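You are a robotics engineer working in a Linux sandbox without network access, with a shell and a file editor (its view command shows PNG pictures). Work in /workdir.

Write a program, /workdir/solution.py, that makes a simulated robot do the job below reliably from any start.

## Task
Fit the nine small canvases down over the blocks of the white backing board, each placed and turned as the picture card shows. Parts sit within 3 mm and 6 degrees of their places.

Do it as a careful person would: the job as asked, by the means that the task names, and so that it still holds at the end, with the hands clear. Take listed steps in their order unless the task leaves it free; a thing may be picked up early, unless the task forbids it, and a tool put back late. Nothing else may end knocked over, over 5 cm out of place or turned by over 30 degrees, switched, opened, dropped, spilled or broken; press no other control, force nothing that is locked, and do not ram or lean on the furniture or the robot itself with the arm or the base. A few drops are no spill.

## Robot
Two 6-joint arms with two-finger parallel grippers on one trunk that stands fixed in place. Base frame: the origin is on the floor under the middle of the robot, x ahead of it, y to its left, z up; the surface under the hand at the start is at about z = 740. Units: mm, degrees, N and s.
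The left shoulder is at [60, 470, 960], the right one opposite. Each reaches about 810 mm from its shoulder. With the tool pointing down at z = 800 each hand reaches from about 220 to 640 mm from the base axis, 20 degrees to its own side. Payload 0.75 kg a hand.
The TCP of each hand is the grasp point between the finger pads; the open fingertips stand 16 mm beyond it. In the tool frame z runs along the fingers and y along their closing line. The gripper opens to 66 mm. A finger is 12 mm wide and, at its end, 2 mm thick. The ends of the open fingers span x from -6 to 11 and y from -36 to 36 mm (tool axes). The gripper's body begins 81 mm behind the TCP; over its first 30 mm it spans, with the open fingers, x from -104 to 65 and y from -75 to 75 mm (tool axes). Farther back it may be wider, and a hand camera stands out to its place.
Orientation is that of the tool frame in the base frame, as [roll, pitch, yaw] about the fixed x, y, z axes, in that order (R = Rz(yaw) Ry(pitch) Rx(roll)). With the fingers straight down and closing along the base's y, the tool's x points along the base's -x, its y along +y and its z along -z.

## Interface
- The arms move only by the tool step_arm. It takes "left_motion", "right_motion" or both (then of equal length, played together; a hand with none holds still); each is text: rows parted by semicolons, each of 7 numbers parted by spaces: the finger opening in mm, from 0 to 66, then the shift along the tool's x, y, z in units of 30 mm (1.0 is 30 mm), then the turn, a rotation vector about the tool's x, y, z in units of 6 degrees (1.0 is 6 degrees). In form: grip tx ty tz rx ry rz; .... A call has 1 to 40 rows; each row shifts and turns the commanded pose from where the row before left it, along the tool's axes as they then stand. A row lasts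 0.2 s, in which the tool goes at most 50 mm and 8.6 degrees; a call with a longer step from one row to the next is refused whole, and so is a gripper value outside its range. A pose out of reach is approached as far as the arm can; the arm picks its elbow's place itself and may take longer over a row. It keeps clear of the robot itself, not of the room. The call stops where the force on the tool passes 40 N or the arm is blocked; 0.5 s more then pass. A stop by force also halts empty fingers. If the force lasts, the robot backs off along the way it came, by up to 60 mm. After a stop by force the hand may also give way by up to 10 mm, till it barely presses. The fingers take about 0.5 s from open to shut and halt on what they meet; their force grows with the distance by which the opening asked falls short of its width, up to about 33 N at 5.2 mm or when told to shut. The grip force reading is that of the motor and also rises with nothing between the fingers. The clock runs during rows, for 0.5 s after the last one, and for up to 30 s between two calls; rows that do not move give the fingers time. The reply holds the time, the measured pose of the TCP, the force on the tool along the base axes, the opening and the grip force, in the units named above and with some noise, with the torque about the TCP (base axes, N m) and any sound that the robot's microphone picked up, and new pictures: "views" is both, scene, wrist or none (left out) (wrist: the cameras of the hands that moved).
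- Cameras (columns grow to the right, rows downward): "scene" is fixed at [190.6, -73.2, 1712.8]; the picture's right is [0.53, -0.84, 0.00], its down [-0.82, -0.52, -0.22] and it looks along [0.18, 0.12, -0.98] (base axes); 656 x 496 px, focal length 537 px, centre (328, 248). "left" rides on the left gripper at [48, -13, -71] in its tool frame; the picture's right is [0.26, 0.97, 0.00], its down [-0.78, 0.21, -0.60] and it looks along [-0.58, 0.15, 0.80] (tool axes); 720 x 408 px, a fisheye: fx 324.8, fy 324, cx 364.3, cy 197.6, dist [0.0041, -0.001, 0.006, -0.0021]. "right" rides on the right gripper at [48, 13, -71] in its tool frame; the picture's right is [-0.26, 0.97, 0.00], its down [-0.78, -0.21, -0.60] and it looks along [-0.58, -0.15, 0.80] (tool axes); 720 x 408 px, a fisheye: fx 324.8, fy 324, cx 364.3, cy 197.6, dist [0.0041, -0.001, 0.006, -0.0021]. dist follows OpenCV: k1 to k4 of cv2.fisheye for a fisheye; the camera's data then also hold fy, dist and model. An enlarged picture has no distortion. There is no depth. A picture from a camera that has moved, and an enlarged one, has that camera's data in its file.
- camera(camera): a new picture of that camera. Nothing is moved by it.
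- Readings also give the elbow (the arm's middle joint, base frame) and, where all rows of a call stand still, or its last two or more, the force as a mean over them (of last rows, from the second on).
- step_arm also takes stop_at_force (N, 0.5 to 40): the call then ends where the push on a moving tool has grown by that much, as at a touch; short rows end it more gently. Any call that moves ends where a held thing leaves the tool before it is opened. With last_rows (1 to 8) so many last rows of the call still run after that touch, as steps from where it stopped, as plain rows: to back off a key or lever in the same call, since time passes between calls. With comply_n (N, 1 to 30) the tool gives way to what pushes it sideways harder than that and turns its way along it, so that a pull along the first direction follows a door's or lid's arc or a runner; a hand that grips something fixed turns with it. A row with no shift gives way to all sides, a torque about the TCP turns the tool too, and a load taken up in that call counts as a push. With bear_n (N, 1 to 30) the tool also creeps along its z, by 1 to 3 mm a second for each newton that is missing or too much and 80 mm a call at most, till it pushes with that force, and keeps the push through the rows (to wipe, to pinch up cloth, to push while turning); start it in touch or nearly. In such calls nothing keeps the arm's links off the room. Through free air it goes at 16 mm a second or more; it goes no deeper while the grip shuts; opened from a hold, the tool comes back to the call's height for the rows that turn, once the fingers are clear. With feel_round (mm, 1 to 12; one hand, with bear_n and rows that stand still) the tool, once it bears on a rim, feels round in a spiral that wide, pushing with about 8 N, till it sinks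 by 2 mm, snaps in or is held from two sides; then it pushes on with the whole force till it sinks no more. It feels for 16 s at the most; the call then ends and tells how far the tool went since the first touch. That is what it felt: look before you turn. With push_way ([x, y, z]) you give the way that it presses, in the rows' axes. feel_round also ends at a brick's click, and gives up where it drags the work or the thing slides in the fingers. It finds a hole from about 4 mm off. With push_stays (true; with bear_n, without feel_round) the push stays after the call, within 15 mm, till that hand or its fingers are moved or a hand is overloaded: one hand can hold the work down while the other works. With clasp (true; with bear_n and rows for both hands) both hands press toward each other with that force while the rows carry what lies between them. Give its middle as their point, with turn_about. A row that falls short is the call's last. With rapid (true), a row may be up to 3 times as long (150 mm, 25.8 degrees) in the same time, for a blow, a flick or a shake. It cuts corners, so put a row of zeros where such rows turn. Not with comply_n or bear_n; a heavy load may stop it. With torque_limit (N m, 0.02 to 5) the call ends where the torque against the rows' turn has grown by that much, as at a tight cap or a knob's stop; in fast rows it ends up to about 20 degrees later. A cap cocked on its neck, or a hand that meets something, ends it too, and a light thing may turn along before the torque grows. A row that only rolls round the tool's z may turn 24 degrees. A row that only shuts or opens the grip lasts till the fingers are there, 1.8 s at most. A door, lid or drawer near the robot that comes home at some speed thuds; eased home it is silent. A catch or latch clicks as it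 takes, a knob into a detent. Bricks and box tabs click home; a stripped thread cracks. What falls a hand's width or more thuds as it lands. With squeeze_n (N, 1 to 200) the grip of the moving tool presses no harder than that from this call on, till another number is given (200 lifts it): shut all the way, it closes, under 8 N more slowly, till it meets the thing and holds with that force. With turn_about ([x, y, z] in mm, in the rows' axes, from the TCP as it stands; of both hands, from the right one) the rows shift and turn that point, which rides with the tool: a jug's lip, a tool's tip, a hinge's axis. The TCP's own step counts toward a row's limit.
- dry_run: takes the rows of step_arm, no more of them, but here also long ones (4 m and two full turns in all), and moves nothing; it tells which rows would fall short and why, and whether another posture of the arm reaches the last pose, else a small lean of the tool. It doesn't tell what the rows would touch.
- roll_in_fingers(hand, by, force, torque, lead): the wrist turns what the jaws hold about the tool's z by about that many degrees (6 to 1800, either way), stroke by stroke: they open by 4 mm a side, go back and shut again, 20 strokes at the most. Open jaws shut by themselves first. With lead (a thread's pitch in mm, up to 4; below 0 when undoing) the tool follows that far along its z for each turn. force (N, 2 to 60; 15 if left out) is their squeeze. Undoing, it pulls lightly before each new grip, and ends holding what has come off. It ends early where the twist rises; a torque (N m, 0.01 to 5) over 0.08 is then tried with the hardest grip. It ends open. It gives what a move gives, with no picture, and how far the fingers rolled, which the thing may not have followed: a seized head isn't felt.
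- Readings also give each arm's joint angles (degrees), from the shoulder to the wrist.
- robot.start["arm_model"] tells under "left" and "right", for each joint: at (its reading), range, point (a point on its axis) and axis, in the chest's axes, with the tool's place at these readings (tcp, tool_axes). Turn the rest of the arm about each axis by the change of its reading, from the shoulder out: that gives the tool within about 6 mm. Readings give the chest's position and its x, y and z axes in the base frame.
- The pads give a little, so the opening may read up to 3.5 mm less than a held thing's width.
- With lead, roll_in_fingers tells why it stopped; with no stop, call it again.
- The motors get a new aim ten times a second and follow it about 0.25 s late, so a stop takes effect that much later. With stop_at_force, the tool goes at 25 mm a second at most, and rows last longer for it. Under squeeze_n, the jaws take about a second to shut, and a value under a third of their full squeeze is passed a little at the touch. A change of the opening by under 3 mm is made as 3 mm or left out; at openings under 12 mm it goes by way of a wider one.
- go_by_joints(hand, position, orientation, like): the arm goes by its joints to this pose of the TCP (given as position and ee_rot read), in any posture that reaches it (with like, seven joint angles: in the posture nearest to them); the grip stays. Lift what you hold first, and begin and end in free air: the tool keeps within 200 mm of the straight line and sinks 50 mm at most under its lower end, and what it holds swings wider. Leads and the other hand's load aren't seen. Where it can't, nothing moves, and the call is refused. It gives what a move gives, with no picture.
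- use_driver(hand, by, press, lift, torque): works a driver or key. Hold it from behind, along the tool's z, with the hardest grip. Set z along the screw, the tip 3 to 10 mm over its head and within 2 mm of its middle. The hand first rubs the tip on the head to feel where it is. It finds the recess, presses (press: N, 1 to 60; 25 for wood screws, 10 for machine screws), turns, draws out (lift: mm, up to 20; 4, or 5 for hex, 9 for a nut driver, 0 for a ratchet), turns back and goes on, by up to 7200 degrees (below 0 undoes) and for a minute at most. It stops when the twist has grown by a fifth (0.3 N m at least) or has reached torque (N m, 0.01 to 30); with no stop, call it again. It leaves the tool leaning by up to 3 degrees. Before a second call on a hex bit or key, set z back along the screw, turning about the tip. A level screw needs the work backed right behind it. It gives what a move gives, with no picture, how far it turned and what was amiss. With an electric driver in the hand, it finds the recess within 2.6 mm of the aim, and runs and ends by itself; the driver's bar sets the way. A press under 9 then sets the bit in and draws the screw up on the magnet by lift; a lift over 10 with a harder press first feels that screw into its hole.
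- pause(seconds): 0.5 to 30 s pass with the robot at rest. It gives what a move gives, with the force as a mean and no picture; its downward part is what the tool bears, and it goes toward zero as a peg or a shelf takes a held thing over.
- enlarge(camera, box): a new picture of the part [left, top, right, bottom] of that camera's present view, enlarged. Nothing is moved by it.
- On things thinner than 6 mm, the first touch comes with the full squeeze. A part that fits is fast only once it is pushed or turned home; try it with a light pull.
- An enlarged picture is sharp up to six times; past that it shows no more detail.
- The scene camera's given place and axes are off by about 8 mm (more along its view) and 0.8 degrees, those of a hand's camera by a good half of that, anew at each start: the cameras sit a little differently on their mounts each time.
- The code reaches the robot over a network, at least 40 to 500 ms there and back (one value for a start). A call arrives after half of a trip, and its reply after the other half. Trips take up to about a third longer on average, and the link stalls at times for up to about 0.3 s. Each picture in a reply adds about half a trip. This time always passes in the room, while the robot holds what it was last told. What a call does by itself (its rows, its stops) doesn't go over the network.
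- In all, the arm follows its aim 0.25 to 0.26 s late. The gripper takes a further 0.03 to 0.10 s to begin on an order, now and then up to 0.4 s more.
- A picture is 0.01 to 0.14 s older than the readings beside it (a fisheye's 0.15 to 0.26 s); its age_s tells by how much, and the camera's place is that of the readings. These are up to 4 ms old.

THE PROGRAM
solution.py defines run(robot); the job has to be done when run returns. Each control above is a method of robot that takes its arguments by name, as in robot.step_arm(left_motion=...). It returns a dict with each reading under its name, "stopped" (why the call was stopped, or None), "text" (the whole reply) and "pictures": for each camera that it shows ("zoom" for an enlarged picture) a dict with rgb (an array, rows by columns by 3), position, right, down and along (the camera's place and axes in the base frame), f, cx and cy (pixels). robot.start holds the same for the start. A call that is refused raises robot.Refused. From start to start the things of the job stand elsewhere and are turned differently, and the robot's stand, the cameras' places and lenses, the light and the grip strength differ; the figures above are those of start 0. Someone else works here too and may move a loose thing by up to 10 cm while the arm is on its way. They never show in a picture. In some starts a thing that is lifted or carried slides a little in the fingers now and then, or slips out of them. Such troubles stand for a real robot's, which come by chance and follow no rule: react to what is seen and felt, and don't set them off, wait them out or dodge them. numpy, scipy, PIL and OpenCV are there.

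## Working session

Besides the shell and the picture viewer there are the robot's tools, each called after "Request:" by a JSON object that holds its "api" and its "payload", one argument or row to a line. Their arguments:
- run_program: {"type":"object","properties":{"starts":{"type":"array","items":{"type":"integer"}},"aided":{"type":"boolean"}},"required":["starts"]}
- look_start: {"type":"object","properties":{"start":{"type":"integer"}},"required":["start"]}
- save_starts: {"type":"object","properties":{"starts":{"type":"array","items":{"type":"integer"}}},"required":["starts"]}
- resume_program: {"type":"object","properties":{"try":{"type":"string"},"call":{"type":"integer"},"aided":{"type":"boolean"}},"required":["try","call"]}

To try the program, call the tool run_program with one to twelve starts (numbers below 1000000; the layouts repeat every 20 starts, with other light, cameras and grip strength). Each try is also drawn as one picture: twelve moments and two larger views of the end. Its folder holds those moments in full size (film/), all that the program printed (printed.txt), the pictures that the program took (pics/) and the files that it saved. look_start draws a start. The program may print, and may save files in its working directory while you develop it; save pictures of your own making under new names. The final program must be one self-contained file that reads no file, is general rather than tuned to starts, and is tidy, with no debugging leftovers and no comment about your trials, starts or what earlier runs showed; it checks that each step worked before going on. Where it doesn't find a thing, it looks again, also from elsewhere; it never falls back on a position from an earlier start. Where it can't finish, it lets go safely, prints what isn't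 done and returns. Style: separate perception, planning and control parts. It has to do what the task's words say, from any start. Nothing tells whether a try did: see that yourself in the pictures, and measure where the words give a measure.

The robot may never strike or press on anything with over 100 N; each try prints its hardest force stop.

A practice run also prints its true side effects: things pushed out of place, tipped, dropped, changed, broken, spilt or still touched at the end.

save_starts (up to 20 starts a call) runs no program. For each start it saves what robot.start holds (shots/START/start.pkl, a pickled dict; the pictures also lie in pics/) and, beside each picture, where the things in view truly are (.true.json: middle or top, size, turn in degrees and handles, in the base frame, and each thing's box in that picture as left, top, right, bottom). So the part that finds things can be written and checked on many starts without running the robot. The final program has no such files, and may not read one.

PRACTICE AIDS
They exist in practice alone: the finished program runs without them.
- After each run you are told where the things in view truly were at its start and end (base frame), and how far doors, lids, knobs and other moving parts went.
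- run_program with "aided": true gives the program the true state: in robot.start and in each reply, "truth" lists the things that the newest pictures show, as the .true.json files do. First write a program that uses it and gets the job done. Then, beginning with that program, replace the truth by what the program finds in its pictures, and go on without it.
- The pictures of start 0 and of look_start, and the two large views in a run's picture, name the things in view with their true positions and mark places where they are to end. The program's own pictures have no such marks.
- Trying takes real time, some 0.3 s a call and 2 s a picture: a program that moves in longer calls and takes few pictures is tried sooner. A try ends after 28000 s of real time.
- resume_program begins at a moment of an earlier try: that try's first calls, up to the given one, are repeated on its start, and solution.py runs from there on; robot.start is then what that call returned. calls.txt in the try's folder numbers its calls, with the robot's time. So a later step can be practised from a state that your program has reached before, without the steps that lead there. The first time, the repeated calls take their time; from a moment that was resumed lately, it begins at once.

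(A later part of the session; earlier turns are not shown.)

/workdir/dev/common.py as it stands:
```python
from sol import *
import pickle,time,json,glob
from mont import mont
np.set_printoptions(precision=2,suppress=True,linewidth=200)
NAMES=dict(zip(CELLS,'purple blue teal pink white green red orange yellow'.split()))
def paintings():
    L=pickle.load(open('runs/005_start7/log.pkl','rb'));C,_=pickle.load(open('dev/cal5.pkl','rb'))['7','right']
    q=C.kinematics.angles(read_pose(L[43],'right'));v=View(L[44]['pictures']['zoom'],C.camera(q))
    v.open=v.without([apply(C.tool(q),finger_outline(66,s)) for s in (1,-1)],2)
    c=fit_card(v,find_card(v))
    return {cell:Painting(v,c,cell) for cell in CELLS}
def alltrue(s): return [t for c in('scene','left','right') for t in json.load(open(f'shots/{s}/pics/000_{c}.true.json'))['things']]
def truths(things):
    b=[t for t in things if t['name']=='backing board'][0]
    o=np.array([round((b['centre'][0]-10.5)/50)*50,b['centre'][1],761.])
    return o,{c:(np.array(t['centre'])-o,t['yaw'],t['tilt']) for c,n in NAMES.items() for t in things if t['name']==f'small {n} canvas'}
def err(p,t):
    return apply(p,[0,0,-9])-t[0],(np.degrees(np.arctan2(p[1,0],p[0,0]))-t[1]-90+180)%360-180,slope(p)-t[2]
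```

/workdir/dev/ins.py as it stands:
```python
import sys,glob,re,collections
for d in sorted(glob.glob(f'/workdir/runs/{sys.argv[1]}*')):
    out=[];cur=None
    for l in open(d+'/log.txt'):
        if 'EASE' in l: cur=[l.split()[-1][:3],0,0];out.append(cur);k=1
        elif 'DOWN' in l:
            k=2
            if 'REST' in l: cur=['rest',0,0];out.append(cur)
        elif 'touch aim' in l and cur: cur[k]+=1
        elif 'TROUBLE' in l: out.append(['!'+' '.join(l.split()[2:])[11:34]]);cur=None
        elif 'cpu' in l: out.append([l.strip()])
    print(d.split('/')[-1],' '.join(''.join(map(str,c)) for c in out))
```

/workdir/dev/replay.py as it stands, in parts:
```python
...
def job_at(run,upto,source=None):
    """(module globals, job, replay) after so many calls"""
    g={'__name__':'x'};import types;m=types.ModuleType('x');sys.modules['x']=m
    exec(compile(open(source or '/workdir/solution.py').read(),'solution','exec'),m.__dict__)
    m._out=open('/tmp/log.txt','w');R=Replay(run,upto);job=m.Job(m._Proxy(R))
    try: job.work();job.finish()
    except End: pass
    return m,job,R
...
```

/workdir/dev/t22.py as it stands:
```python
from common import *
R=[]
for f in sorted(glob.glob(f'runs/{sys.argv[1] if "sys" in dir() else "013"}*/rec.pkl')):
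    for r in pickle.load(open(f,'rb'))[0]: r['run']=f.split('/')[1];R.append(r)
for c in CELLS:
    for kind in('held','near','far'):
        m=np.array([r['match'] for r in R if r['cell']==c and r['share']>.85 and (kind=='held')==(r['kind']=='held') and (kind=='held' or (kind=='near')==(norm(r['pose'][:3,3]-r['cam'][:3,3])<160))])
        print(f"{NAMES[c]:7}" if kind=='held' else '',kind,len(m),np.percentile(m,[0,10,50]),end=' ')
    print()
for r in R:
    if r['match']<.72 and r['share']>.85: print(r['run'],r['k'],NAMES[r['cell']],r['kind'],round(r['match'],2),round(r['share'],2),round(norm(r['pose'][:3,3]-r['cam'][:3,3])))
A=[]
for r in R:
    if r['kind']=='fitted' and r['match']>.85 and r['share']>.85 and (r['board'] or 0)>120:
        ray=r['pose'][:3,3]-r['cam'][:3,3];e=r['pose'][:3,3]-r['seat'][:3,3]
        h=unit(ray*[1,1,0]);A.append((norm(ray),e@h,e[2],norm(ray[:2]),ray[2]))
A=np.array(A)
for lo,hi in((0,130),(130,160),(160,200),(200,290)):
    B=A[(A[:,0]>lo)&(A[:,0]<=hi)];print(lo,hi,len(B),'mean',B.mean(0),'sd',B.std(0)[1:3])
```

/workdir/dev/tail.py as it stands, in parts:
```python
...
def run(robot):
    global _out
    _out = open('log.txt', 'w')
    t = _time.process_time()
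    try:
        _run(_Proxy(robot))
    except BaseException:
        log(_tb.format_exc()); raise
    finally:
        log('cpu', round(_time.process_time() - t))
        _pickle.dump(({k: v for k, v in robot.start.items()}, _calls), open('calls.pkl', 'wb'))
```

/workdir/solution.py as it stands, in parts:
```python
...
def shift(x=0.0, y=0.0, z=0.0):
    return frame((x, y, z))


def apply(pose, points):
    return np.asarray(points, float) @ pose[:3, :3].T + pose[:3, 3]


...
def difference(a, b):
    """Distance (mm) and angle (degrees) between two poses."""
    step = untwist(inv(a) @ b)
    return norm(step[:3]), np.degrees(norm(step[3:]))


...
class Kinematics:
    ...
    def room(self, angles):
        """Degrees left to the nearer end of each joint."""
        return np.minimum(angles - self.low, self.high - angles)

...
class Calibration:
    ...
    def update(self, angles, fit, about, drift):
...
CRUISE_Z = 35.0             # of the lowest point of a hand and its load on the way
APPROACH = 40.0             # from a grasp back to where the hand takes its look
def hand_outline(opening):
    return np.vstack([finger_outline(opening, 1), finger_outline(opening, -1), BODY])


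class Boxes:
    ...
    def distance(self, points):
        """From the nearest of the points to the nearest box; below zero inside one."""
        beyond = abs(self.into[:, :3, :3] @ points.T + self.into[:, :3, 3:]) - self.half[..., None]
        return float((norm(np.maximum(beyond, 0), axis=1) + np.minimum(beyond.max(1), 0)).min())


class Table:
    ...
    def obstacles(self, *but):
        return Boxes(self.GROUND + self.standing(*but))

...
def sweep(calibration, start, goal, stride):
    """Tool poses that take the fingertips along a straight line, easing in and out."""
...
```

Request:
{"api": "run_program", "payload": {
  "starts": [3,5,8,9,10,11,12,14,15,16,17,18]
}}

```text
start 3: the program ran to its end; ended at 634 s after 363 calls; force stops 0; side effects: none; picture: runs/014_start3/film.png
truly, at the start (base frame, mm): small purple canvas middle [619.0, -254.0, 758.0], turned 77.0 degrees; small blue canvas middle [440.0, 262.0, 757.0], turned -94.0 degrees; small teal canvas middle [517.0, 111.0, 761.0], turned -64.0 degrees; small pink canvas middle [544.0, -288.0, 761.0], turned -83.0 degrees; small white canvas middle [533.0, 226.0, 761.0], turned 127.0 degrees; small green canvas middle [320.0, 226.0, 761.0], turned -75.0 degrees; small red canvas middle [330.0, -261.0, 761.0], turned -146.0 degrees; small orange canvas middle [445.0, -227.0, 761.0], turned -165.0 degrees; small yellow canvas middle [435.0, 143.0, 761.0], turned -44.0 degrees; thin pin middle [336.0, 335.0, 774.0], turned 90.0 degrees; thick pin middle [374.0, 335.0, 774.0], turned 90.0 degrees; thick pin middle [415.0, 336.0, 774.0], turned 90.0 degrees; thick pin middle [335.0, 374.0, 774.0], turned 90.0 degrees; backing board middle [460.0, -50.0, 762.0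], turned -90.0 degrees; thin pin middle [416.0, 375.0, 774.0], turned 90.0 degrees; blue lesson board middle [450.0, -50.0, 749.0], turned -90.0 degrees
truly, at the end (base frame, mm): small purple canvas middle [519.0, 19.0, 770.0], turned -90.0 degrees; small blue canvas middle [519.0, -49.0, 770.0], turned -90.0 degrees; small teal canvas middle [519.0, -117.0, 770.0], turned -90.0 degrees; small pink canvas middle [451.0, 19.0, 770.0], turned -90.0 degrees; small white canvas middle [451.0, -49.0, 770.0], turned -90.0 degrees; small green canvas middle [452.0, -117.0, 770.0], turned -90.0 degrees; small red canvas middle [383.0, 19.0, 770.0], turned -89.0 degrees; small orange canvas middle [383.0, -49.0, 770.0], turned -90.0 degrees; small yellow canvas middle [384.0, -117.0, 770.0], turned -90.0 degrees; thick pin middle [335.0, 374.0, 774.0], turned 90.0 degrees; thin pin middle [336.0, 335.0, 774.0], turned 90.0 degrees; thick pin middle [374.0, 335.0, 774.0], turned 90.0 degrees; guide peg middle [374.0, 375.0, 765.0], turned 90.0 degrees; thin pin middle [416.0, 375.0, 774.0], turned 90.0 degrees; thick pin middle [415.0, 336.0, 774.0], turned 90.0 degrees; pin block middle [395.0, 355.0, 753.0], turned -90.0 degrees
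Setback: no clear way for the right hand
All nine canvases are fitted.

start 5: the program ran to its end; ended at 494 s after 272 calls; force stops 0; side effects: none; picture: runs/014_start5/film.png
truly, at the start (base frame, mm): small purple canvas middle [390.0, -206.0, 761.0], turned -84.0 degrees; small blue canvas middle [312.0, 232.0, 761.0], turned 103.0 degrees; small teal canvas middle [514.0, 124.0, 761.0], turned 55.0 degrees; small pink canvas middle [509.0, -216.0, 761.0], turned -104.0 degrees; small white canvas middle [569.0, 261.0, 758.0], turned -18.0 degrees; small green canvas middle [424.0, 106.0, 761.0], turned 54.0 degrees; small red canvas middle [555.0, -293.0, 761.0], turned 94.0 degrees; small orange canvas middle [591.0, -222.0, 761.0], turned -83.0 degrees; small yellow canvas middle [441.0, 232.0, 761.0], turned -160.0 degrees; backing board middle [461.0, -50.0, 762.0], turned -90.0 degrees; thin pin middle [336.0, 335.0, 774.0], turned 90.0 degrees; blue lesson board middle [450.0, -50.0, 749.0], turned -90.0 degrees; thick pin middle [374.0, 335.0, 774.0], turned 90.0 degrees; thick pin middle [415.0, 336.0, 774.0], turned 90.0 degrees; thick pin middle [335.0, 374.0, 774.0], turned 90.0 degrees; thin pin middle [416.0, 375.0, 774.0], turned 90.0 degrees
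truly, at the end (base frame, mm): small purple canvas middle [519.0, 19.0, 770.0], turned -90.0 degrees; small blue canvas middle [519.0, -50.0, 770.0], turned -90.0 degrees; small teal canvas middle [519.0, -117.0, 770.0], turned -90.0 degrees; small pink canvas middle [451.0, 19.0, 770.0], turned -90.0 degrees; small white canvas middle [451.0, -49.0, 770.0], turned -90.0 degrees; small green canvas middle [451.0, -117.0, 770.0], turned -90.0 degrees; small red canvas middle [383.0, 19.0, 770.0], turned -90.0 degrees; small orange canvas middle [383.0, -49.0, 770.0], turned -90.0 degrees; small yellow canvas middle [382.0, -117.0, 770.0], turned -90.0 degrees; thin pin middle [336.0, 335.0, 774.0], turned 90.0 degrees; thick pin middle [374.0, 335.0, 774.0], turned 90.0 degrees; guide peg middle [374.0, 375.0, 765.0], turned 90.0 degrees; thin pin middle [416.0, 375.0, 774.0], turned 90.0 degrees; thick pin middle [415.0, 336.0, 774.0], turned 90.0 degrees; thin pin middle [455.0, 376.0, 774.0], turned 90.0 degrees; pin block middle [395.0, 355.0, 753.0], turned -90.0 degrees
All nine canvases are fitted.

start 8: the program ran to its end; ended at 503 s after 267 calls; force stops 0; side effects: none; picture: runs/014_start8/film.png
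truly, at the start (base frame, mm): small purple canvas middle [424.0, -93.0, 761.0], turned -94.0 degrees; small blue canvas middle [318.0, 366.0, 761.0], turned 108.0 degrees; small teal canvas middle [475.0, 307.0, 761.0], turned -58.0 degrees; small pink canvas middle [508.0, -149.0, 761.0], turned 42.0 degrees; small white canvas middle [500.0, 395.0, 761.0], turned 16.0 degrees; small green canvas middle [366.0, 278.0, 761.0], turned -117.0 degrees; small red canvas middle [319.0, -154.0, 761.0], turned 32.0 degrees; small orange canvas middle [500.0, -72.0, 761.0], turned -178.0 degrees; small yellow canvas middle [404.0, 395.0, 761.0], turned -35.0 degrees; backing board middle [410.0, 100.0, 762.0], turned -90.0 degrees; blue lesson board middle [400.0, 100.0, 749.0], turned -90.0 degrees; thick pin middle [365.0, 486.0, 774.0], turned 90.0 degrees; thin pin middle [405.0, 526.0, 774.0], turned 90.0 degrees; thick pin middle [324.0, 486.0, 774.0], turned 90.0 degrees; thin pin middle [366.0, 525.0, 774.0], turned 90.0 degrees; thin pin middle [286.0, 485.0, 774.0], turned 90.0 degrees
truly, at the end (base frame, mm): small purple canvas middle [469.0, 167.0, 770.0], turned -90.0 degrees; small blue canvas middle [469.0, 99.0, 770.0], turned -90.0 degrees; small teal canvas middle [469.0, 31.0, 770.0], turned -90.0 degrees; small pink canvas middle [401.0, 168.0, 770.0], turned -90.0 degrees; small white canvas middle [401.0, 99.0, 770.0], turned -90.0 degrees; small green canvas middle [401.0, 31.0, 770.0], turned -90.0 degrees; small red canvas middle [333.0, 167.0, 770.0], turned -90.0 degrees; small orange canvas middle [333.0, 100.0, 770.0], turned -90.0 degrees; small yellow canvas middle [332.0, 32.0, 770.0], turned -90.0 degrees; thin pin middle [286.0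, 485.0, 774.0], turned 90.0 degrees; thick pin middle [285.0, 524.0, 774.0], turned 90.0 degrees; guide peg middle [324.0, 525.0, 765.0], turned 90.0 degrees; pin block middle [345.0, 505.0, 753.0], turned -90.0 degrees; folded paint shirt middle [380.0, -335.0, 771.0], turned -89.0 degrees; thin pin middle [405.0, 526.0, 774.0], turned 90.0 degrees; folded paint shirt middle [390.0, -330.0, 750.0], turned -91.0 degrees
Setback: the canvas lies differently than planned for
All nine canvases are fitted.

start 9: the program ran to its end; ended at 620 s after 307 calls; force stops 0; side effects: none; picture: runs/014_start9/film.png
truly, at the start (base frame, mm): small purple canvas middle [450.0, -305.0, 761.0], turned -5.0 degrees; small blue canvas middle [319.0, 245.0, 761.0], turned -168.0 degrees; small teal canvas middle [606.0, 143.0, 761.0], turned -86.0 degrees; small pink canvas middle [389.0, -227.0, 761.0], turned -55.0 degrees; small white canvas middle [568.0, 248.0, 761.0], turned 15.0 degrees; small green canvas middle [493.0, 231.0, 761.0], turned 173.0 degrees; small red canvas middle [522.0, -294.0, 761.0], turned 177.0 degrees; small orange canvas middle [302.0, -91.0, 761.0], turned -89.0 degrees; small yellow canvas middle [462.0, 110.0, 761.0], turned 9.0 degrees; backing board middle [461.0, -50.0, 762.0], turned -90.0 degrees; thin pin middle [336.0, 335.0, 774.0], turned 90.0 degrees; thick pin middle [374.0, 335.0, 774.0], turned 90.0 degrees; blue lesson board middle [450.0, -50.0, 749.0], turned -90.0 degrees; thick pin middle [415.0, 336.0, 774.0], turned 90.0 degrees; thick pin middle [335.0, 374.0, 774.0], turned 90.0 degrees; thin pin middle [416.0, 375.0, 774.0], turned 90.0 degrees
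truly, at the end (base frame, mm): small purple canvas middle [519.0, 19.0, 770.0], turned -90.0 degrees; small blue canvas middle [519.0, -49.0, 770.0], turned -90.0 degrees; small teal canvas middle [519.0, -117.0, 770.0], turned -90.0 degrees; small pink canvas middle [450.0, 19.0, 770.0], turned -90.0 degrees; small white canvas middle [451.0, -50.0, 770.0], turned -90.0 degrees; small green canvas middle [451.0, -117.0, 770.0], turned -90.0 degrees; small red canvas middle [382.0, 19.0, 770.0], turned -90.0 degrees; small orange canvas middle [383.0, -50.0, 770.0], turned -89.0 degrees; small yellow canvas middle [383.0, -118.0, 770.0], turned -90.0 degrees; thick pin middle [335.0, 374.0, 774.0], turned 90.0 degrees; thin pin middle [336.0, 335.0, 774.0], turned 90.0 degrees; thick pin middle [374.0, 335.0, 774.0], turned 90.0 degrees; guide peg middle [374.0, 375.0, 765.0], turned 90.0 degrees; thin pin middle [416.0, 375.0, 774.0], turned 90.0 degrees; thick pin middle [415.0, 336.0, 774.0], turned 90.0 degrees; folded paint shirt middle [430.0, -485.0, 771.0], turned -89.0 degrees
Setback: the canvas did not go over its block
All nine canvases are fitted.

start 10: the program ran to its end; ended at 531 s after 291 calls; force stops 0; side effects: none; picture: runs/014_start10/film.png
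truly, at the start (base frame, mm): small purple canvas middle [391.0, -251.0, 761.0], turned -4.0 degrees; small blue canvas middle [390.0, 265.0, 761.0], turned 93.0 degrees; small teal canvas middle [539.0, 171.0, 761.0], turned 34.0 degrees; small pink canvas middle [550.0, -239.0, 761.0], turned -83.0 degrees; small white canvas middle [594.0, 282.0, 761.0], turned -3.0 degrees; small green canvas middle [374.0, 169.0, 761.0], turned 12.0 degrees; small red canvas middle [322.0, -158.0, 761.0], turned -143.0 degrees; small orange canvas middle [459.0, -176.0, 761.0], turned -81.0 degrees; small yellow canvas middle [462.0, 287.0, 761.0], turned 167.0 degrees; thin pin middle [336.0, 385.0, 774.0], turned 90.0 degrees; thick pin middle [374.0, 386.0, 774.0], turned 90.0 degrees; thick pin middle [415.0, 386.0, 774.0], turned 90.0 degrees; backing board middle [460.0, 0.0, 762.0], turned -90.0 degrees; thick pin middle [335.0, 424.0, 774.0], turned 90.0 degrees; blue lesson board middle [450.0, 0.0, 749.0], turned -90.0 degrees; thin pin middle [416.0, 425.0, 774.0], turned 90.0 degrees
truly, at the end (base frame, mm): small purple canvas middle [519.0, 68.0, 770.0], turned -90.0 degrees; small blue canvas middle [519.0, 0.0, 770.0], turned -90.0 degrees; small teal canvas middle [519.0, -68.0, 770.0], turned -90.0 degrees; small pink canvas middle [451.0, 68.0, 770.0], turned -90.0 degrees; small white canvas middle [451.0, 0.0, 770.0], turned -90.0 degrees; small green canvas middle [451.0, -68.0, 770.0], turned -90.0 degrees; small red canvas middle [383.0, 68.0, 770.0], turned -90.0 degrees; small orange canvas middle [383.0, 0.0, 770.0], turned -90.0 degrees; small yellow canvas middle [382.0, -68.0, 770.0], turned -90.0 degrees; thin pin middle [336.0, 385.0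, 774.0], turned 90.0 degrees; thick pin middle [335.0, 424.0, 774.0], turned 90.0 degrees; thick pin middle [374.0, 386.0, 774.0], turned 90.0 degrees; guide peg middle [374.0, 425.0, 765.0], turned 90.0 degrees; thin pin middle [416.0, 425.0, 774.0], turned 90.0 degrees; thick pin middle [415.0, 386.0, 774.0], turned 90.0 degrees; pin block middle [395.0, 405.0, 753.0], turned -90.0 degrees
Setback: the canvas is not where it was seen
All nine canvases are fitted.

start 11: the program ran to its end; ended at 565 s after 345 calls; force stops 0; side effects: none; picture: runs/014_start11/film.png
truly, at the start (base frame, mm): small purple canvas middle [500.0, -255.0, 761.0], turned -5.0 degrees; small blue canvas middle [374.0, 290.0, 761.0], turned 94.0 degrees; small teal canvas middle [597.0, 285.0, 761.0], turned -108.0 degrees; small pink canvas middle [384.0, -178.0, 761.0], turned -138.0 degrees; small white canvas middle [506.0, 162.0, 761.0], turned -67.0 degrees; small green canvas middle [381.0, 187.0, 761.0], turned 95.0 degrees; small red canvas middle [609.0, -154.0, 761.0], turned 18.0 degrees; small orange canvas middle [523.0, -155.0, 761.0], turned -111.0 degrees; small yellow canvas middle [484.0, 285.0, 761.0], turned -177.0 degrees; backing board middle [510.0, 0.0, 762.0], turned -90.0 degrees; blue lesson board middle [500.0, 0.0, 749.0], turned -90.0 degrees; thin pin middle [386.0, 385.0, 774.0], turned 90.0 degrees; thick pin middle [424.0, 385.0, 774.0], turned 90.0 degrees; thick pin middle [385.0, 424.0, 774.0], turned 90.0 degrees; thick pin middle [465.0, 386.0, 774.0], turned 90.0 degrees; guide peg middle [424.0, 425.0, 765.0], turned 90.0 degrees
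truly, at the end (base frame, mm): small purple canvas middle [569.0, 67.0, 770.0], turned -90.0 degrees; small blue canvas middle [569.0, -1.0, 770.0], turned -90.0 degrees; small teal canvas middle [569.0, -68.0, 770.0], turned -90.0 degrees; small pink canvas middle [501.0, 67.0, 770.0], turned -90.0 degrees; small white canvas middle [501.0, -1.0, 770.0], turned -90.0 degrees; small green canvas middle [500.0, -69.0, 770.0], turned -90.0 degrees; small red canvas middle [433.0, 68.0, 770.0], turned -90.0 degrees; small orange canvas middle [433.0, 0.0, 770.0], turned -90.0 degrees; small yellow canvas middle [432.0, -68.0, 770.0], turned -90.0 degrees; thin pin middle [386.0, 385.0, 774.0], turned 90.0 degrees; thick pin middle [385.0, 424.0, 774.0], turned 90.0 degrees; thick pin middle [424.0, 385.0, 774.0], turned 90.0 degrees; guide peg middle [424.0, 425.0, 765.0], turned 90.0 degrees; thin pin middle [466.0, 425.0, 774.0], turned 90.0 degrees; thick pin middle [465.0, 386.0, 774.0], turned 90.0 degrees; pin block middle [445.0, 405.0, 753.0], turned -90.0 degrees
All nine canvases are fitted.

start 12: the program ran to its end; ended at 654 s after 322 calls; force stops 0; side effects: none; picture: runs/014_start12/film.png
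truly, at the start (base frame, mm): small purple canvas middle [503.0, -189.0, 761.0], turned -20.0 degrees; small blue canvas middle [387.0, 279.0, 761.0], turned 31.0 degrees; small teal canvas middle [351.0, -58.0, 761.0], turned 89.0 degrees; small pink canvas middle [400.0, -172.0, 761.0], turned -93.0 degrees; small white canvas middle [636.0, 235.0, 761.0], turned -82.0 degrees; small green canvas middle [543.0, 283.0, 761.0], turned 69.0 degrees; small red canvas middle [400.0, -255.0, 761.0], turned 89.0 degrees; small orange canvas middle [586.0, -250.0, 761.0], turned -165.0 degrees; small yellow canvas middle [478.0, 168.0, 761.0], turned 14.0 degrees; backing board middle [510.0, 0.0, 762.0], turned -90.0 degrees; blue lesson board middle [500.0, 0.0, 749.0], turned -90.0 degrees; thin pin middle [386.0, 385.0, 774.0], turned 90.0 degrees; folded paint shirt middle [480.0, -434.0, 771.0], turned -89.0 degrees; thick pin middle [424.0, 386.0, 774.0], turned 90.0 degrees; folded paint shirt middle [490.0, -430.0, 750.0], turned -91.0 degrees; thick pin middle [465.0, 386.0, 774.0], turned 90.0 degrees
truly, at the end (base frame, mm): small purple canvas middle [569.0, 68.0, 770.0], turned -90.0 degrees; small blue canvas middle [569.0, 0.0, 770.0], turned -90.0 degrees; small teal canvas middle [569.0, -67.0, 770.0], turned -90.0 degrees; small pink canvas middle [501.0, 68.0, 770.0], turned -90.0 degrees; small white canvas middle [501.0, 0.0, 770.0], turned -90.0 degrees; small green canvas middle [501.0, -68.0, 770.0], turned -89.0 degrees; small red canvas middle [433.0, 68.0, 770.0], turned -90.0 degrees; small orange canvas middle [433.0, 0.0, 770.0], turned -89.0 degrees; small yellow canvas middle [433.0, -69.0, 770.0], turned -90.0 degrees; thin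 pin middle [386.0, 385.0, 774.0], turned 90.0 degrees; thick pin middle [385.0, 424.0, 774.0], turned 90.0 degrees; thick pin middle [424.0, 386.0, 774.0], turned 90.0 degrees; guide peg middle [424.0, 425.0, 765.0], turned 90.0 degrees; thin pin middle [466.0, 425.0, 774.0], turned 90.0 degrees; thick pin middle [465.0, 386.0, 774.0], turned 90.0 degrees; pin block middle [445.0, 405.0, 753.0], turned -90.0 degrees
All nine canvases are fitted.

start 14: the program ran to its end; ended at 475 s after 282 calls; force stops 0; side effects: none; picture: runs/014_start14/film.png
truly, at the start (base frame, mm): small purple canvas middle [419.0, -210.0, 761.0], turned 49.0 degrees; small blue canvas middle [372.0, 308.0, 761.0], turned 2.0 degrees; small teal canvas middle [468.0, 312.0, 761.0], turned -89.0 degrees; small pink canvas middle [480.0, -115.0, 761.0], turned 158.0 degrees; small white canvas middle [599.0, 317.0, 761.0], turned 55.0 degrees; small green canvas middle [324.0, 212.0, 761.0], turned -24.0 degrees; small red canvas middle [311.0, -138.0, 761.0], turned -46.0 degrees; small orange canvas middle [558.0, -209.0, 761.0], turned -123.0 degrees; small yellow canvas middle [485.0, 236.0, 761.0], turned -92.0 degrees; thick pin middle [415.0, 436.0, 774.0], turned 90.0 degrees; thick pin middle [374.0, 435.0, 774.0], turned 90.0 degrees; thin pin middle [336.0, 435.0, 774.0], turned 90.0 degrees; thin pin middle [416.0, 475.0, 774.0], turned 90.0 degrees; backing board middle [460.0, 50.0, 762.0], turned -90.0 degrees; thin pin middle [455.0, 476.0, 774.0], turned 90.0 degrees; thick pin middle [335.0, 474.0, 774.0], turned 90.0 degrees
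truly, at the end (base frame, mm): small purple canvas middle [520.0, 116.0, 770.0], turned -90.0 degrees; small blue canvas middle [520.0, 48.0, 770.0], turned -90.0 degrees; small teal canvas middle [520.0, -20.0, 770.0], turned -90.0 degrees; small pink canvas middle [452.0, 117.0, 770.0], turned -90.0 degrees; small white canvas middle [451.0, 48.0, 770.0], turned -90.0 degrees; small green canvas middle [451.0, -19.0, 770.0], turned -90.0 degrees; small red canvas middle [384.0, 117.0, 770.0], turned -90.0 degrees; small orange canvas middle [384.0, 49.0, 770.0], turned -90.0 degrees; small yellow canvas middle [383.0, -20.0, 770.0], turned -90.0 degrees; thick pin middle [335.0, 474.0, 774.0], turned 90.0 degrees; thick pin middle [374.0, 435.0, 774.0], turned 90.0 degrees; guide peg middle [374.0, 475.0, 765.0], turned 90.0 degrees; thick pin middle [415.0, 436.0, 774.0], turned 90.0 degrees; thin pin middle [416.0, 475.0, 774.0], turned 90.0 degrees; pin block middle [395.0, 455.0, 753.0], turned -90.0 degrees; folded paint shirt middle [430.0, -385.0, 771.0], turned -89.0 degrees
All nine canvases are fitted.

start 15: the program ran to its end; ended at 580 s after 346 calls; force stops 0; side effects: none; picture: runs/014_start15/film.png
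truly, at the start (base frame, mm): small purple canvas middle [548.0, -220.0, 761.0], turned 60.0 degrees; small blue canvas middle [386.0, 228.0, 761.0], turned 173.0 degrees; small teal canvas middle [460.0, 265.0, 757.0], turned -68.0 degrees; small pink canvas middle [544.0, -320.0, 761.0], turned -157.0 degrees; small white canvas middle [618.0, 162.0, 758.0], turned -179.0 degrees; small green canvas middle [350.0, 122.0, 761.0], turned 3.0 degrees; small red canvas middle [335.0, -313.0, 761.0], turned 122.0 degrees; small orange canvas middle [463.0, -230.0, 761.0], turned -73.0 degrees; small yellow canvas middle [531.0, 234.0, 761.0], turned -178.0 degrees; backing board middle [460.0, -50.0, 762.0], turned -90.0 degrees; blue lesson board middle [450.0, -50.0, 749.0], turned -90.0 degrees; thin pin middle [336.0, 335.0, 774.0], turned 90.0 degrees; thick pin middle [374.0, 335.0, 774.0], turned 90.0 degrees; thick pin middle [415.0, 336.0, 774.0], turned 90.0 degrees; thick pin middle [335.0, 374.0, 774.0], turned 90.0 degrees; thin pin middle [416.0, 375.0, 774.0], turned 90.0 degrees
truly, at the end (base frame, mm): small purple canvas middle [519.0, 19.0, 770.0], turned -90.0 degrees; small blue canvas middle [519.0, -49.0, 770.0], turned -90.0 degrees; small teal canvas middle [520.0, -117.0, 770.0], turned -90.0 degrees; small pink canvas middle [451.0, 19.0, 770.0], turned -90.0 degrees; small white canvas middle [451.0, -49.0, 770.0], turned -90.0 degrees; small green canvas middle [452.0, -117.0, 770.0], turned -90.0 degrees; small red canvas middle [383.0, 19.0, 770.0], turned -90.0 degrees; small orange canvas middle [383.0, -49.0, 770.0], turned -89.0 degrees; small yellow canvas middle [383.0, -118.0, 770.0], turned -90.0 degrees; thick pin middle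 [335.0, 374.0, 774.0], turned 90.0 degrees; thin pin middle [336.0, 335.0, 774.0], turned 90.0 degrees; thick pin middle [374.0, 335.0, 774.0], turned 90.0 degrees; guide peg middle [374.0, 375.0, 765.0], turned 90.0 degrees; thin pin middle [416.0, 375.0, 774.0], turned 90.0 degrees; thick pin middle [415.0, 336.0, 774.0], turned 90.0 degrees; pin block middle [395.0, 355.0, 753.0], turned -90.0 degrees
Setback: the canvas lies differently than planned for
All nine canvases are fitted.

start 16: the program ran to its end; ended at 530 s after 266 calls; force stops 0; side effects: none; picture: runs/014_start16/film.png
truly, at the start (base frame, mm): small purple canvas middle [511.0, -156.0, 761.0], turned 32.0 degrees; small blue canvas middle [303.0, 77.0, 761.0], turned 179.0 degrees; small teal canvas middle [436.0, 356.0, 759.0], turned -14.0 degrees; small pink canvas middle [321.0, -117.0, 761.0], turned 177.0 degrees; small white canvas middle [576.0, 282.0, 761.0], turned 155.0 degrees; small green canvas middle [332.0, 332.0, 761.0], turned 55.0 degrees; small red canvas middle [398.0, -216.0, 761.0], turned -124.0 degrees; small orange canvas middle [604.0, -137.0, 761.0], turned -51.0 degrees; small yellow canvas middle [450.0, 244.0, 761.0], turned -134.0 degrees; backing board middle [460.0, 50.0, 762.0], turned -90.0 degrees; blue lesson board middle [450.0, 50.0, 749.0], turned -90.0 degrees; thin pin middle [336.0, 435.0, 774.0], turned 90.0 degrees; thick pin middle [374.0, 435.0, 774.0], turned 90.0 degrees; folded paint shirt middle [430.0, -385.0, 771.0], turned -89.0 degrees; thick pin middle [415.0, 436.0, 774.0], turned 90.0 degrees; folded paint shirt middle [440.0, -381.0, 750.0], turned -91.0 degrees
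truly, at the end (base frame, mm): small purple canvas middle [519.0, 117.0, 770.0], turned -90.0 degrees; small blue canvas middle [519.0, 49.0, 770.0], turned -90.0 degrees; small teal canvas middle [519.0, -19.0, 770.0], turned -90.0 degrees; small pink canvas middle [451.0, 117.0, 770.0], turned -90.0 degrees; small white canvas middle [452.0, 49.0, 770.0], turned -90.0 degrees; small green canvas middle [451.0, -19.0, 770.0], turned -90.0 degrees; small red canvas middle [383.0, 117.0, 770.0], turned -90.0 degrees; small orange canvas middle [383.0, 50.0, 770.0], turned -90.0 degrees; small yellow canvas middle [383.0, -19.0, 770.0], turned -90.0 degrees; thin pin middle [336.0, 435.0, 774.0], turned 90.0 degrees; thick pin middle [335.0, 474.0, 774.0], turned 90.0 degrees; thick pin middle [374.0, 435.0, 774.0], turned 90.0 degrees; guide peg middle [374.0, 475.0, 765.0], turned 90.0 degrees; thick pin middle [415.0, 436.0, 774.0], turned 90.0 degrees; thin pin middle [416.0, 475.0, 774.0], turned 90.0 degrees; pin block middle [395.0, 455.0, 753.0], turned -90.0 degrees
All nine canvases are fitted.

start 17: the program ran to its end; ended at 655 s after 376 calls; force stops 0; side effects: none; picture: runs/014_start17/film.png
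truly, at the start (base frame, mm): small purple canvas middle [476.0, -224.0, 761.0], turned -84.0 degrees; small blue canvas middle [397.0, 296.0, 761.0], turned 145.0 degrees; small teal canvas middle [567.0, 181.0, 761.0], turned -56.0 degrees; small pink canvas middle [400.0, -172.0, 761.0], turned -93.0 degrees; small white canvas middle [634.0, 312.0, 758.0], turned 17.0 degrees; small green canvas middle [369.0, 174.0, 761.0], turned 38.0 degrees; small red canvas middle [400.0, -255.0, 761.0], turned 89.0 degrees; small orange canvas middle [551.0, -237.0, 761.0], turned 88.0 degrees; small yellow canvas middle [498.0, 285.0, 761.0], turned -106.0 degrees; thin pin middle [386.0, 385.0, 774.0], turned 90.0 degrees; thick pin middle [424.0, 385.0, 774.0], turned 90.0 degrees; thick pin middle [465.0, 386.0, 774.0], turned 90.0 degrees; thin pin middle [466.0, 425.0, 774.0], turned 90.0 degrees; thin pin middle [505.0, 426.0, 774.0], turned 90.0 degrees; thick pin middle [385.0, 424.0, 774.0], turned 90.0 degrees; guide peg middle [424.0, 425.0, 765.0], turned 90.0 degrees
truly, at the end (base frame, mm): small purple canvas middle [570.0, 67.0, 770.0], turned -90.0 degrees; small blue canvas middle [569.0, -1.0, 770.0], turned -90.0 degrees; small teal canvas middle [569.0, -68.0, 770.0], turned -90.0 degrees; small pink canvas middle [502.0, 68.0, 770.0], turned -90.0 degrees; small white canvas middle [501.0, -1.0, 770.0], turned -90.0 degrees; small green canvas middle [501.0, -68.0, 770.0], turned -90.0 degrees; small red canvas middle [434.0, 68.0, 770.0], turned -90.0 degrees; small orange canvas middle [434.0, 0.0, 770.0], turned -90.0 degrees; small yellow canvas middle [433.0, -68.0, 770.0], turned -90.0 degrees; thin pin middle [386.0, 385.0, 774.0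], turned 90.0 degrees; thick pin middle [385.0, 424.0, 774.0], turned 90.0 degrees; thick pin middle [424.0, 385.0, 774.0], turned 90.0 degrees; guide peg middle [424.0, 425.0, 765.0], turned 90.0 degrees; thin pin middle [466.0, 425.0, 774.0], turned 90.0 degrees; thick pin middle [465.0, 386.0, 774.0], turned 90.0 degrees; pin block middle [445.0, 405.0, 753.0], turned -90.0 degrees
Setback: the canvas did not go over its block
All nine canvases are fitted.

start 18: the program ran to its end; ended at 519 s after 276 calls; force stops 0; side effects: none; picture: runs/014_start18/film.png
truly, at the start (base frame, mm): small purple canvas middle [289.0, -317.0, 761.0], turned 5.0 degrees; small blue canvas middle [323.0, 201.0, 761.0], turned 112.0 degrees; small teal canvas middle [481.0, 124.0, 761.0], turned 100.0 degrees; small pink canvas middle [326.0, -223.0, 761.0], turned -129.0 degrees; small white canvas middle [529.0, 228.0, 761.0], turned -145.0 degrees; small green canvas middle [345.0, 113.0, 761.0], turned 160.0 degrees; small red canvas middle [425.0, -225.0, 761.0], turned 115.0 degrees; small orange canvas middle [540.0, -300.0, 761.0], turned 103.0 degrees; small yellow canvas middle [568.0, 121.0, 759.0], turned 75.0 degrees; backing board middle [411.0, -50.0, 762.0], turned -90.0 degrees; thin pin middle [286.0, 335.0, 774.0], turned 90.0 degrees; thick pin middle [324.0, 335.0, 774.0], turned 90.0 degrees; thick pin middle [365.0, 336.0, 774.0], turned 90.0 degrees; blue lesson board middle [400.0, -50.0, 749.0], turned -90.0 degrees; thin pin middle [366.0, 375.0, 774.0], turned 90.0 degrees; thick pin middle [285.0, 374.0, 774.0], turned 90.0 degrees
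truly, at the end (base frame, mm): small purple canvas middle [469.0, 19.0, 770.0], turned -90.0 degrees; small blue canvas middle [470.0, -50.0, 770.0], turned -90.0 degrees; small teal canvas middle [470.0, -117.0, 770.0], turned -90.0 degrees; small pink canvas middle [402.0, 19.0, 770.0], turned -90.0 degrees; small white canvas middle [402.0, -50.0, 770.0], turned -90.0 degrees; small green canvas middle [401.0, -117.0, 770.0], turned -90.0 degrees; small red canvas middle [333.0, 19.0, 770.0], turned -90.0 degrees; small orange canvas middle [333.0, -49.0, 770.0], turned -90.0 degrees; small yellow canvas middle [334.0, -117.0, 770.0], turned -90.0 degrees; thick pin middle [285.0, 374.0, 774.0], turned 90.0 degrees; thin pin middle [286.0, 335.0, 774.0], turned 90.0 degrees; thick pin middle [324.0, 335.0, 774.0], turned 90.0 degrees; thin pin middle [366.0, 375.0, 774.0], turned 90.0 degrees; guide peg middle [324.0, 375.0, 765.0], turned 90.0 degrees; thick pin middle [365.0, 336.0, 774.0], turned 90.0 degrees; thin pin middle [405.0, 376.0, 774.0], turned 90.0 degrees
All nine canvases are fitted.
```

```bash
cd /workdir; ls runs | tail -3; python3 dev/ins.py $(ls runs | tail -1 | cut -c1-3)
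```

```text
014_start5
014_start8
014_start9
014_start10 blu11 !is not where it was see whi11 rest01 pur11 gre11 yel61 pin11 red11 ora21 rest01 tea21 [291] cpu 28
014_start11 rest01 blu61 whi11 rest01 tea11 rest01 pur41 rest01 pin21 ora11 gre11 yel11 rest01 red11 [345] cpu 30
014_start12 rest01 blu11 rest01 pur11 tea11 whi11 rest01 rest01 ora11 gre21 pin11 yel42 red11 [322] cpu 28
014_start14 tea41 blu11 gre11 rest01 whi12 yel11 rest01 red11 ora11 pin61 pur41 [282] cpu 26
014_start15 !lies differently than p rest01 pur61 rest01 blu41 pin11 rest01 rest01 rest01 red31 ora11 gre21 tea21 whi11 yel11 [346] cpu 38
014_start16 tea11 blu11 gre11 whi21 yel11 rest01 pin11 rest01 ora21 pur11 red51 [266] cpu 29
014_start17 rest01 blu21 rest01 tea60 !did not go over its blo tea11 rest01 rest01 whi11 pur41 rest01 rest01 ora11 gre11 pin11 rest01 red51 yel11 [376] cpu 32
014_start18 pur11 blu11 rest01 whi31 gre11 rest01 pin11 red11 ora11 tea21 yel31 [276] cpu 25
014_start3 rest01 pur11 rest01 !y for the right hand pin11 blu11 rest01 rest01 rest01 yel31 red11 ora11 tea11 whi11 gre11 [363] cpu 30
014_start5 pur11 blu11 pin11 rest01 whi11 rest01 yel11 red11 ora11 tea11 gre11 [272] cpu 25
014_start8 tea11 blu11 whi11 gre11 yel11 pur11 rest01 !lies differently than p ora31 pin11 rest01 red11 [267] cpu 27
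014_start9 pin11 pur21 rest01 blu11 rest01 whi11 rest01 ora11 yel11 red11 tea60 !did not go over its blo tea11 gre31 [307] cpu 28
```

```bash
cd /workdir; sed -i 's/_pickle.dump((/(getattr(robot, "is_replay", 0) is True) or _pickle.dump((/' dev/tail.py; ls -la runs/014_start3/calls.pkl; (python3 dev/stats.py 014_start3 014_start5 014_start8 014_start9 014_start10 014_start11 & python3 dev/stats.py 014_start12 014_start14 014_start15 014_start16 014_start17 014_start18; wait) 2>&1 | grep -v Setback; sed -i 's/else "013"/else "014"/' dev/t22.py; python3 dev/t22.py; grep -B8 -A6 TROUBLE runs/014_start3/log.txt | cut -c1-150
```

```text
-rw-r--r-- 1 agent agent 33905707 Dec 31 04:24 runs/014_start3/calls.pkl
purple  held 20 [0.88 0.92 0.94]  near 45 [0.   0.96 0.97]  far 52 [0.   0.88 0.93] 
blue    held 18 [0.93 0.95 0.97]  near 43 [0.96 0.96 0.98]  far 69 [0.   0.92 0.94] 
teal    held 22 [0.92 0.93 0.95]  near 44 [0.01 0.96 0.97]  far 54 [0.   0.88 0.92] 
pink    held 16 [0.91 0.92 0.95]  near 41 [0.96 0.97 0.98]  far 36 [0.83 0.92 0.95] 
white   held 16 [0.86 0.89 0.94]  near 36 [0.89 0.95 0.96]  far 60 [0.84 0.89 0.92] 
green   held 18 [0.95 0.95 0.96]  near 50 [0.96 0.97 0.98]  far 53 [0.   0.87 0.96] 
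red     held 15 [0.89 0.91 0.93]  near 34 [0.   0.94 0.96]  far 32 [0.83 0.9  0.92] 
orange  held 12 [0.9  0.9  0.93]  near 47 [0.94 0.96 0.97]  far 49 [0.87 0.91 0.95] 
yellow  held 16 [0.84 0.86 0.9 ]  near 46 [0.85 0.9  0.93]  far 52 [0.76 0.8  0.85] 
014_start10 62 teal loose 0.01 1.0 126
014_start15 40 purple loose 0.0 1.0 121
014_start15 85 green loose 0.0 1.0 192
014_start15 164 blue fitted 0.0 1.0 277
014_start15 171 purple fitted 0.0 1.0 282
014_start16 143 teal fitted 0.0 1.0 282
014_start8 179 red loose 0.0 1.0 134
0 130 44 mean [ 124.83    0.06    0.78   29.56 -120.61] sd [0.37 0.36]
130 160 33 mean [ 138.2    -0.2     0.84   47.82 -125.48] sd [0.48 0.31]
160 200 16 mean [ 172.99   -0.72    1.04  124.51 -118.46] sd [0.55 0.4 ]
200 290 35 mean [ 238.97    0.14    0.23  210.2  -111.92] sd [1.25 0.54]
[91]   settle 5 [ 0.6 -0.1 -0.1] rot 0.4
[96]   hold tip [ -0.1 -15.9 -11.5] lean 8.0 roll -0.1 side -91.7 | was tip [  1.9 -15.5 -11.9] lean 7.6 roll 0.2 side -90.6 w 49.3 match 0.96
[96]   board 288 surprise [-0.5  0.3 -0.1]
[96]  DOWN blue REST [-140.  150.    9.] yaw -60.0 slope 0.0
[97]   touch aim [ 0.   0.  -2.5] at [-2.   0.4  1.2] rot [-0.1 -0.   0.2] [-1.5, 2.2, 15.1]
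[103]   board 268 surprise [-0.5  0.2  0. ]
[103]   saw blue [-142.6  150.7    9.5] yaw -59.9 slope 0.2 moved 1.0 0.2 match 0.98
[103] PICK right blue [-142.6  150.7    9.5] yaw -59.9 slope 0.2 tip [  0.    0.  -11.2] lean 16.0 roll 0.0 side -90.0 t 195.6
[104] TROUBLE no clear way for the right hand
[104] PICK right pink [  93.7 -237.5   11. ] yaw 6.7 slope 0.3 tip [  0.    0.  -11.2] lean 16.0 roll 0.0 side -90.0 t 201.5
[108]   settle 2 [-0.4 -0.7  0.5] rot 0.4
[111]   settle 3 [ 1.6 -0.4  0.9] rot 0.3
[116]   hold tip [-0.2 -0.3 -8.8] lean 15.8 roll 0.2 side -90.3 | was tip [ 2.7 -0.5 -8.8] lean 16.0 roll 0.4 side -90.2 w 49.3 match 0.95
[116]   board 230 surprise [-0.6  0.4 -0.4]
[116]  EASE pink
```

```bash
cd /workdir; grep -h -A3 LOST runs/014_start1[56]/log.txt | cut -c1-130; cat > dev/t23.py <<'E'
from replay import *
m,job,R=job_at('014_start3',104,'/workdir/runs/014_start3/solution.py')
globals().update({k:v for k,v in m.__dict__.items() if not k.startswith('__')})
arm=job.arms[1];h=job.planner.failures[0];print(h.cell)
goal=job.table.canvases[h.cell]@shift(z=APPROACH)@h.grasp
outline=hand_outline(66);obstacles=job.table.obstacles();start=arm.tool
gap=lambda p:obstacles.distance(apply(p,outline))
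print(arm.angles,arm.calibration.angles(goal),arm.kinematics.low,arm.kinematics.high)
for back, higher in itertools.product((0, 60, 120, -60,-120), (0, 80)):
        first, last = (shift(z=max(CRUISE_Z + higher - apply(pose, outline)[:, 2].min(), 0)) @ pose for pose in (start, goal))
        stops = [start, first, shift(-back) @ first, shift(-back) @ last, last, goal]
        legs = [sweep(arm.calibration, a, b, 36) if a is not b and difference(a, b)[0] > 0.01 else [] for a, b in zip(stops, stops[1:])]
        poses = sum(legs, []) or [goal]
        angles = arm.calibration.angles(np.array(poses))
        print(back,higher,arm.kinematics.room(angles).min(0),abs(np.diff(angles, axis=0)).max(initial=0),min(map(gap, sum(legs[1:4], [first]))),gap(first),gap(last))
E
python3 dev/t23.py
```

```text
[40]   LOST purple [  97.6 -169.5   10.7] yaw 150.4 slope 0.2
[40] TROUBLE the canvas lies differently than planned for
[40] PICK right purple [  85.1 -197.1    9.9] yaw 154.5 slope 0.7 tip [  0.    0.  -12.1] lean 8.0 roll 0.0 side -90.0 t 78.2
[42]   board 61 surprise [-0.5  0.7 -0.3]
--
[85]   LOST green [-100.2  171.2   10.2] yaw 92.9 slope 0.2
[86]   settle 1 [ 0.7 -0.9  1.6] rot 0.5
[87]   settle 1 [1.3 0.5 0.3] rot 0.3
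[92]   hold tip [ -1.1  -0.1 -10.1] lean -1.7 roll 0.3 side 0.3 | was tip [ -1.1   1.9 -13. ] lean 0.2 roll 0.3 side 0.0 w 49.2 ma
--
[164]   LOST blue [68.5  0.7 19.2] yaw -0.2 slope 0.5
[164]  DOWN teal REST [-146.    0.    9.] yaw 90.0 slope 0.0
[165]   touch aim [ 0.   0.  -2.5] at [3.  0.8 0.4] rot [0.2 0.2 0.3] [2.3, -8.0, 12.8]
[171]   board 185 surprise [-0.6 -0.4  0.6]
[171]   LOST purple [68.5 68.2 19.1] yaw 0.1 slope 0.4
[171]   saw teal [-143.1    0.1    9.6] yaw 90.5 slope 0.1 moved 0.6 0.4 match 0.97
[171] SEARCH ['purple', 'blue']
[174]  found {'whi': [172, 213, 4], 'yel': [81, 283, 9], 'red': [-115, -263, 8], 'ora': [13, -182, 11], 'gre': [-100, 174, 8], 'pi
--
[143]   LOST teal [ 68.5 -68.6  18.8] yaw 0.0 slope 0.2
[143]  DOWN purple REST [-146.  -30.    9.] yaw 0.0 slope 0.0
[144]   touch aim [ 0.   0.  -2.5] at [-0.3  1.2  1.3] rot [0.  0.1 0. ] [0.7, 1.1, 9.3]
[150]   board 84 surprise [-0.6  0.2 -0.9]
Setback: no clear way for the right hand
(1, 0)
[ 14.8 -19.2 118.2   0.2  80.2  15.1] [  70.7   69.    33.6  -13.4   66.6 -136.7] [-175.   -92.8   16.  -175.    16.  -175. ] [175.   81.2 166.8 175.  126.  175. ]
0 0 [104.3  12.3  17.6 161.4  40.5  38.2] 7.615660319299536 -9.102492503731241 18.028626912433765 4.133667643070623
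0 80 [104.3  12.3   9.  161.6  46.3  35.8] 7.7711497163232295 -8.825624613553487 18.028626912433765 4.133667643070623
60 0 [ 98.6  12.3  17.6 159.7  39.6  38.2] 7.819675229077674 -69.50232654984455 18.028626912433765 4.133667643070623
60 80 [ 98.5  12.3   9.  160.9  40.4  35.8] 7.724973206573409 -68.99220244397043 18.028626912433765 4.133667643070623
120 0 [ 92.5  12.3  17.6 158.4  32.9  38.2] 8.578654396779903 -129.84571137293176 18.028626912433765 4.133667643070623
120 80 [ 92.5  12.3   9.  159.7  32.9  35.8] 8.578654396779903 -129.08649340466258 18.028626912433765 4.133667643070623
-60 0 [104.3   1.   -4.7 161.6  42.3  30.5] 10.898055860168792 4.133641892284345 18.028626912433765 4.133667643070623
-60 80 [104.3   2.7 -16.  161.6  36.1  28.4] 20.45013008762011 4.133636324210329 18.028626912433765 4.133667643070623
-120 0 [104.3  -4.8 -16.  161.6  43.3  24.7] 21.82567563085119 4.133641892284345 18.028626912433765 4.133667643070623
-120 80 [104.3   2.2 -16.  161.6  35.3  23.7] 21.098706987860247 4.133636324210329 18.028626912433765 4.133667643070623
```

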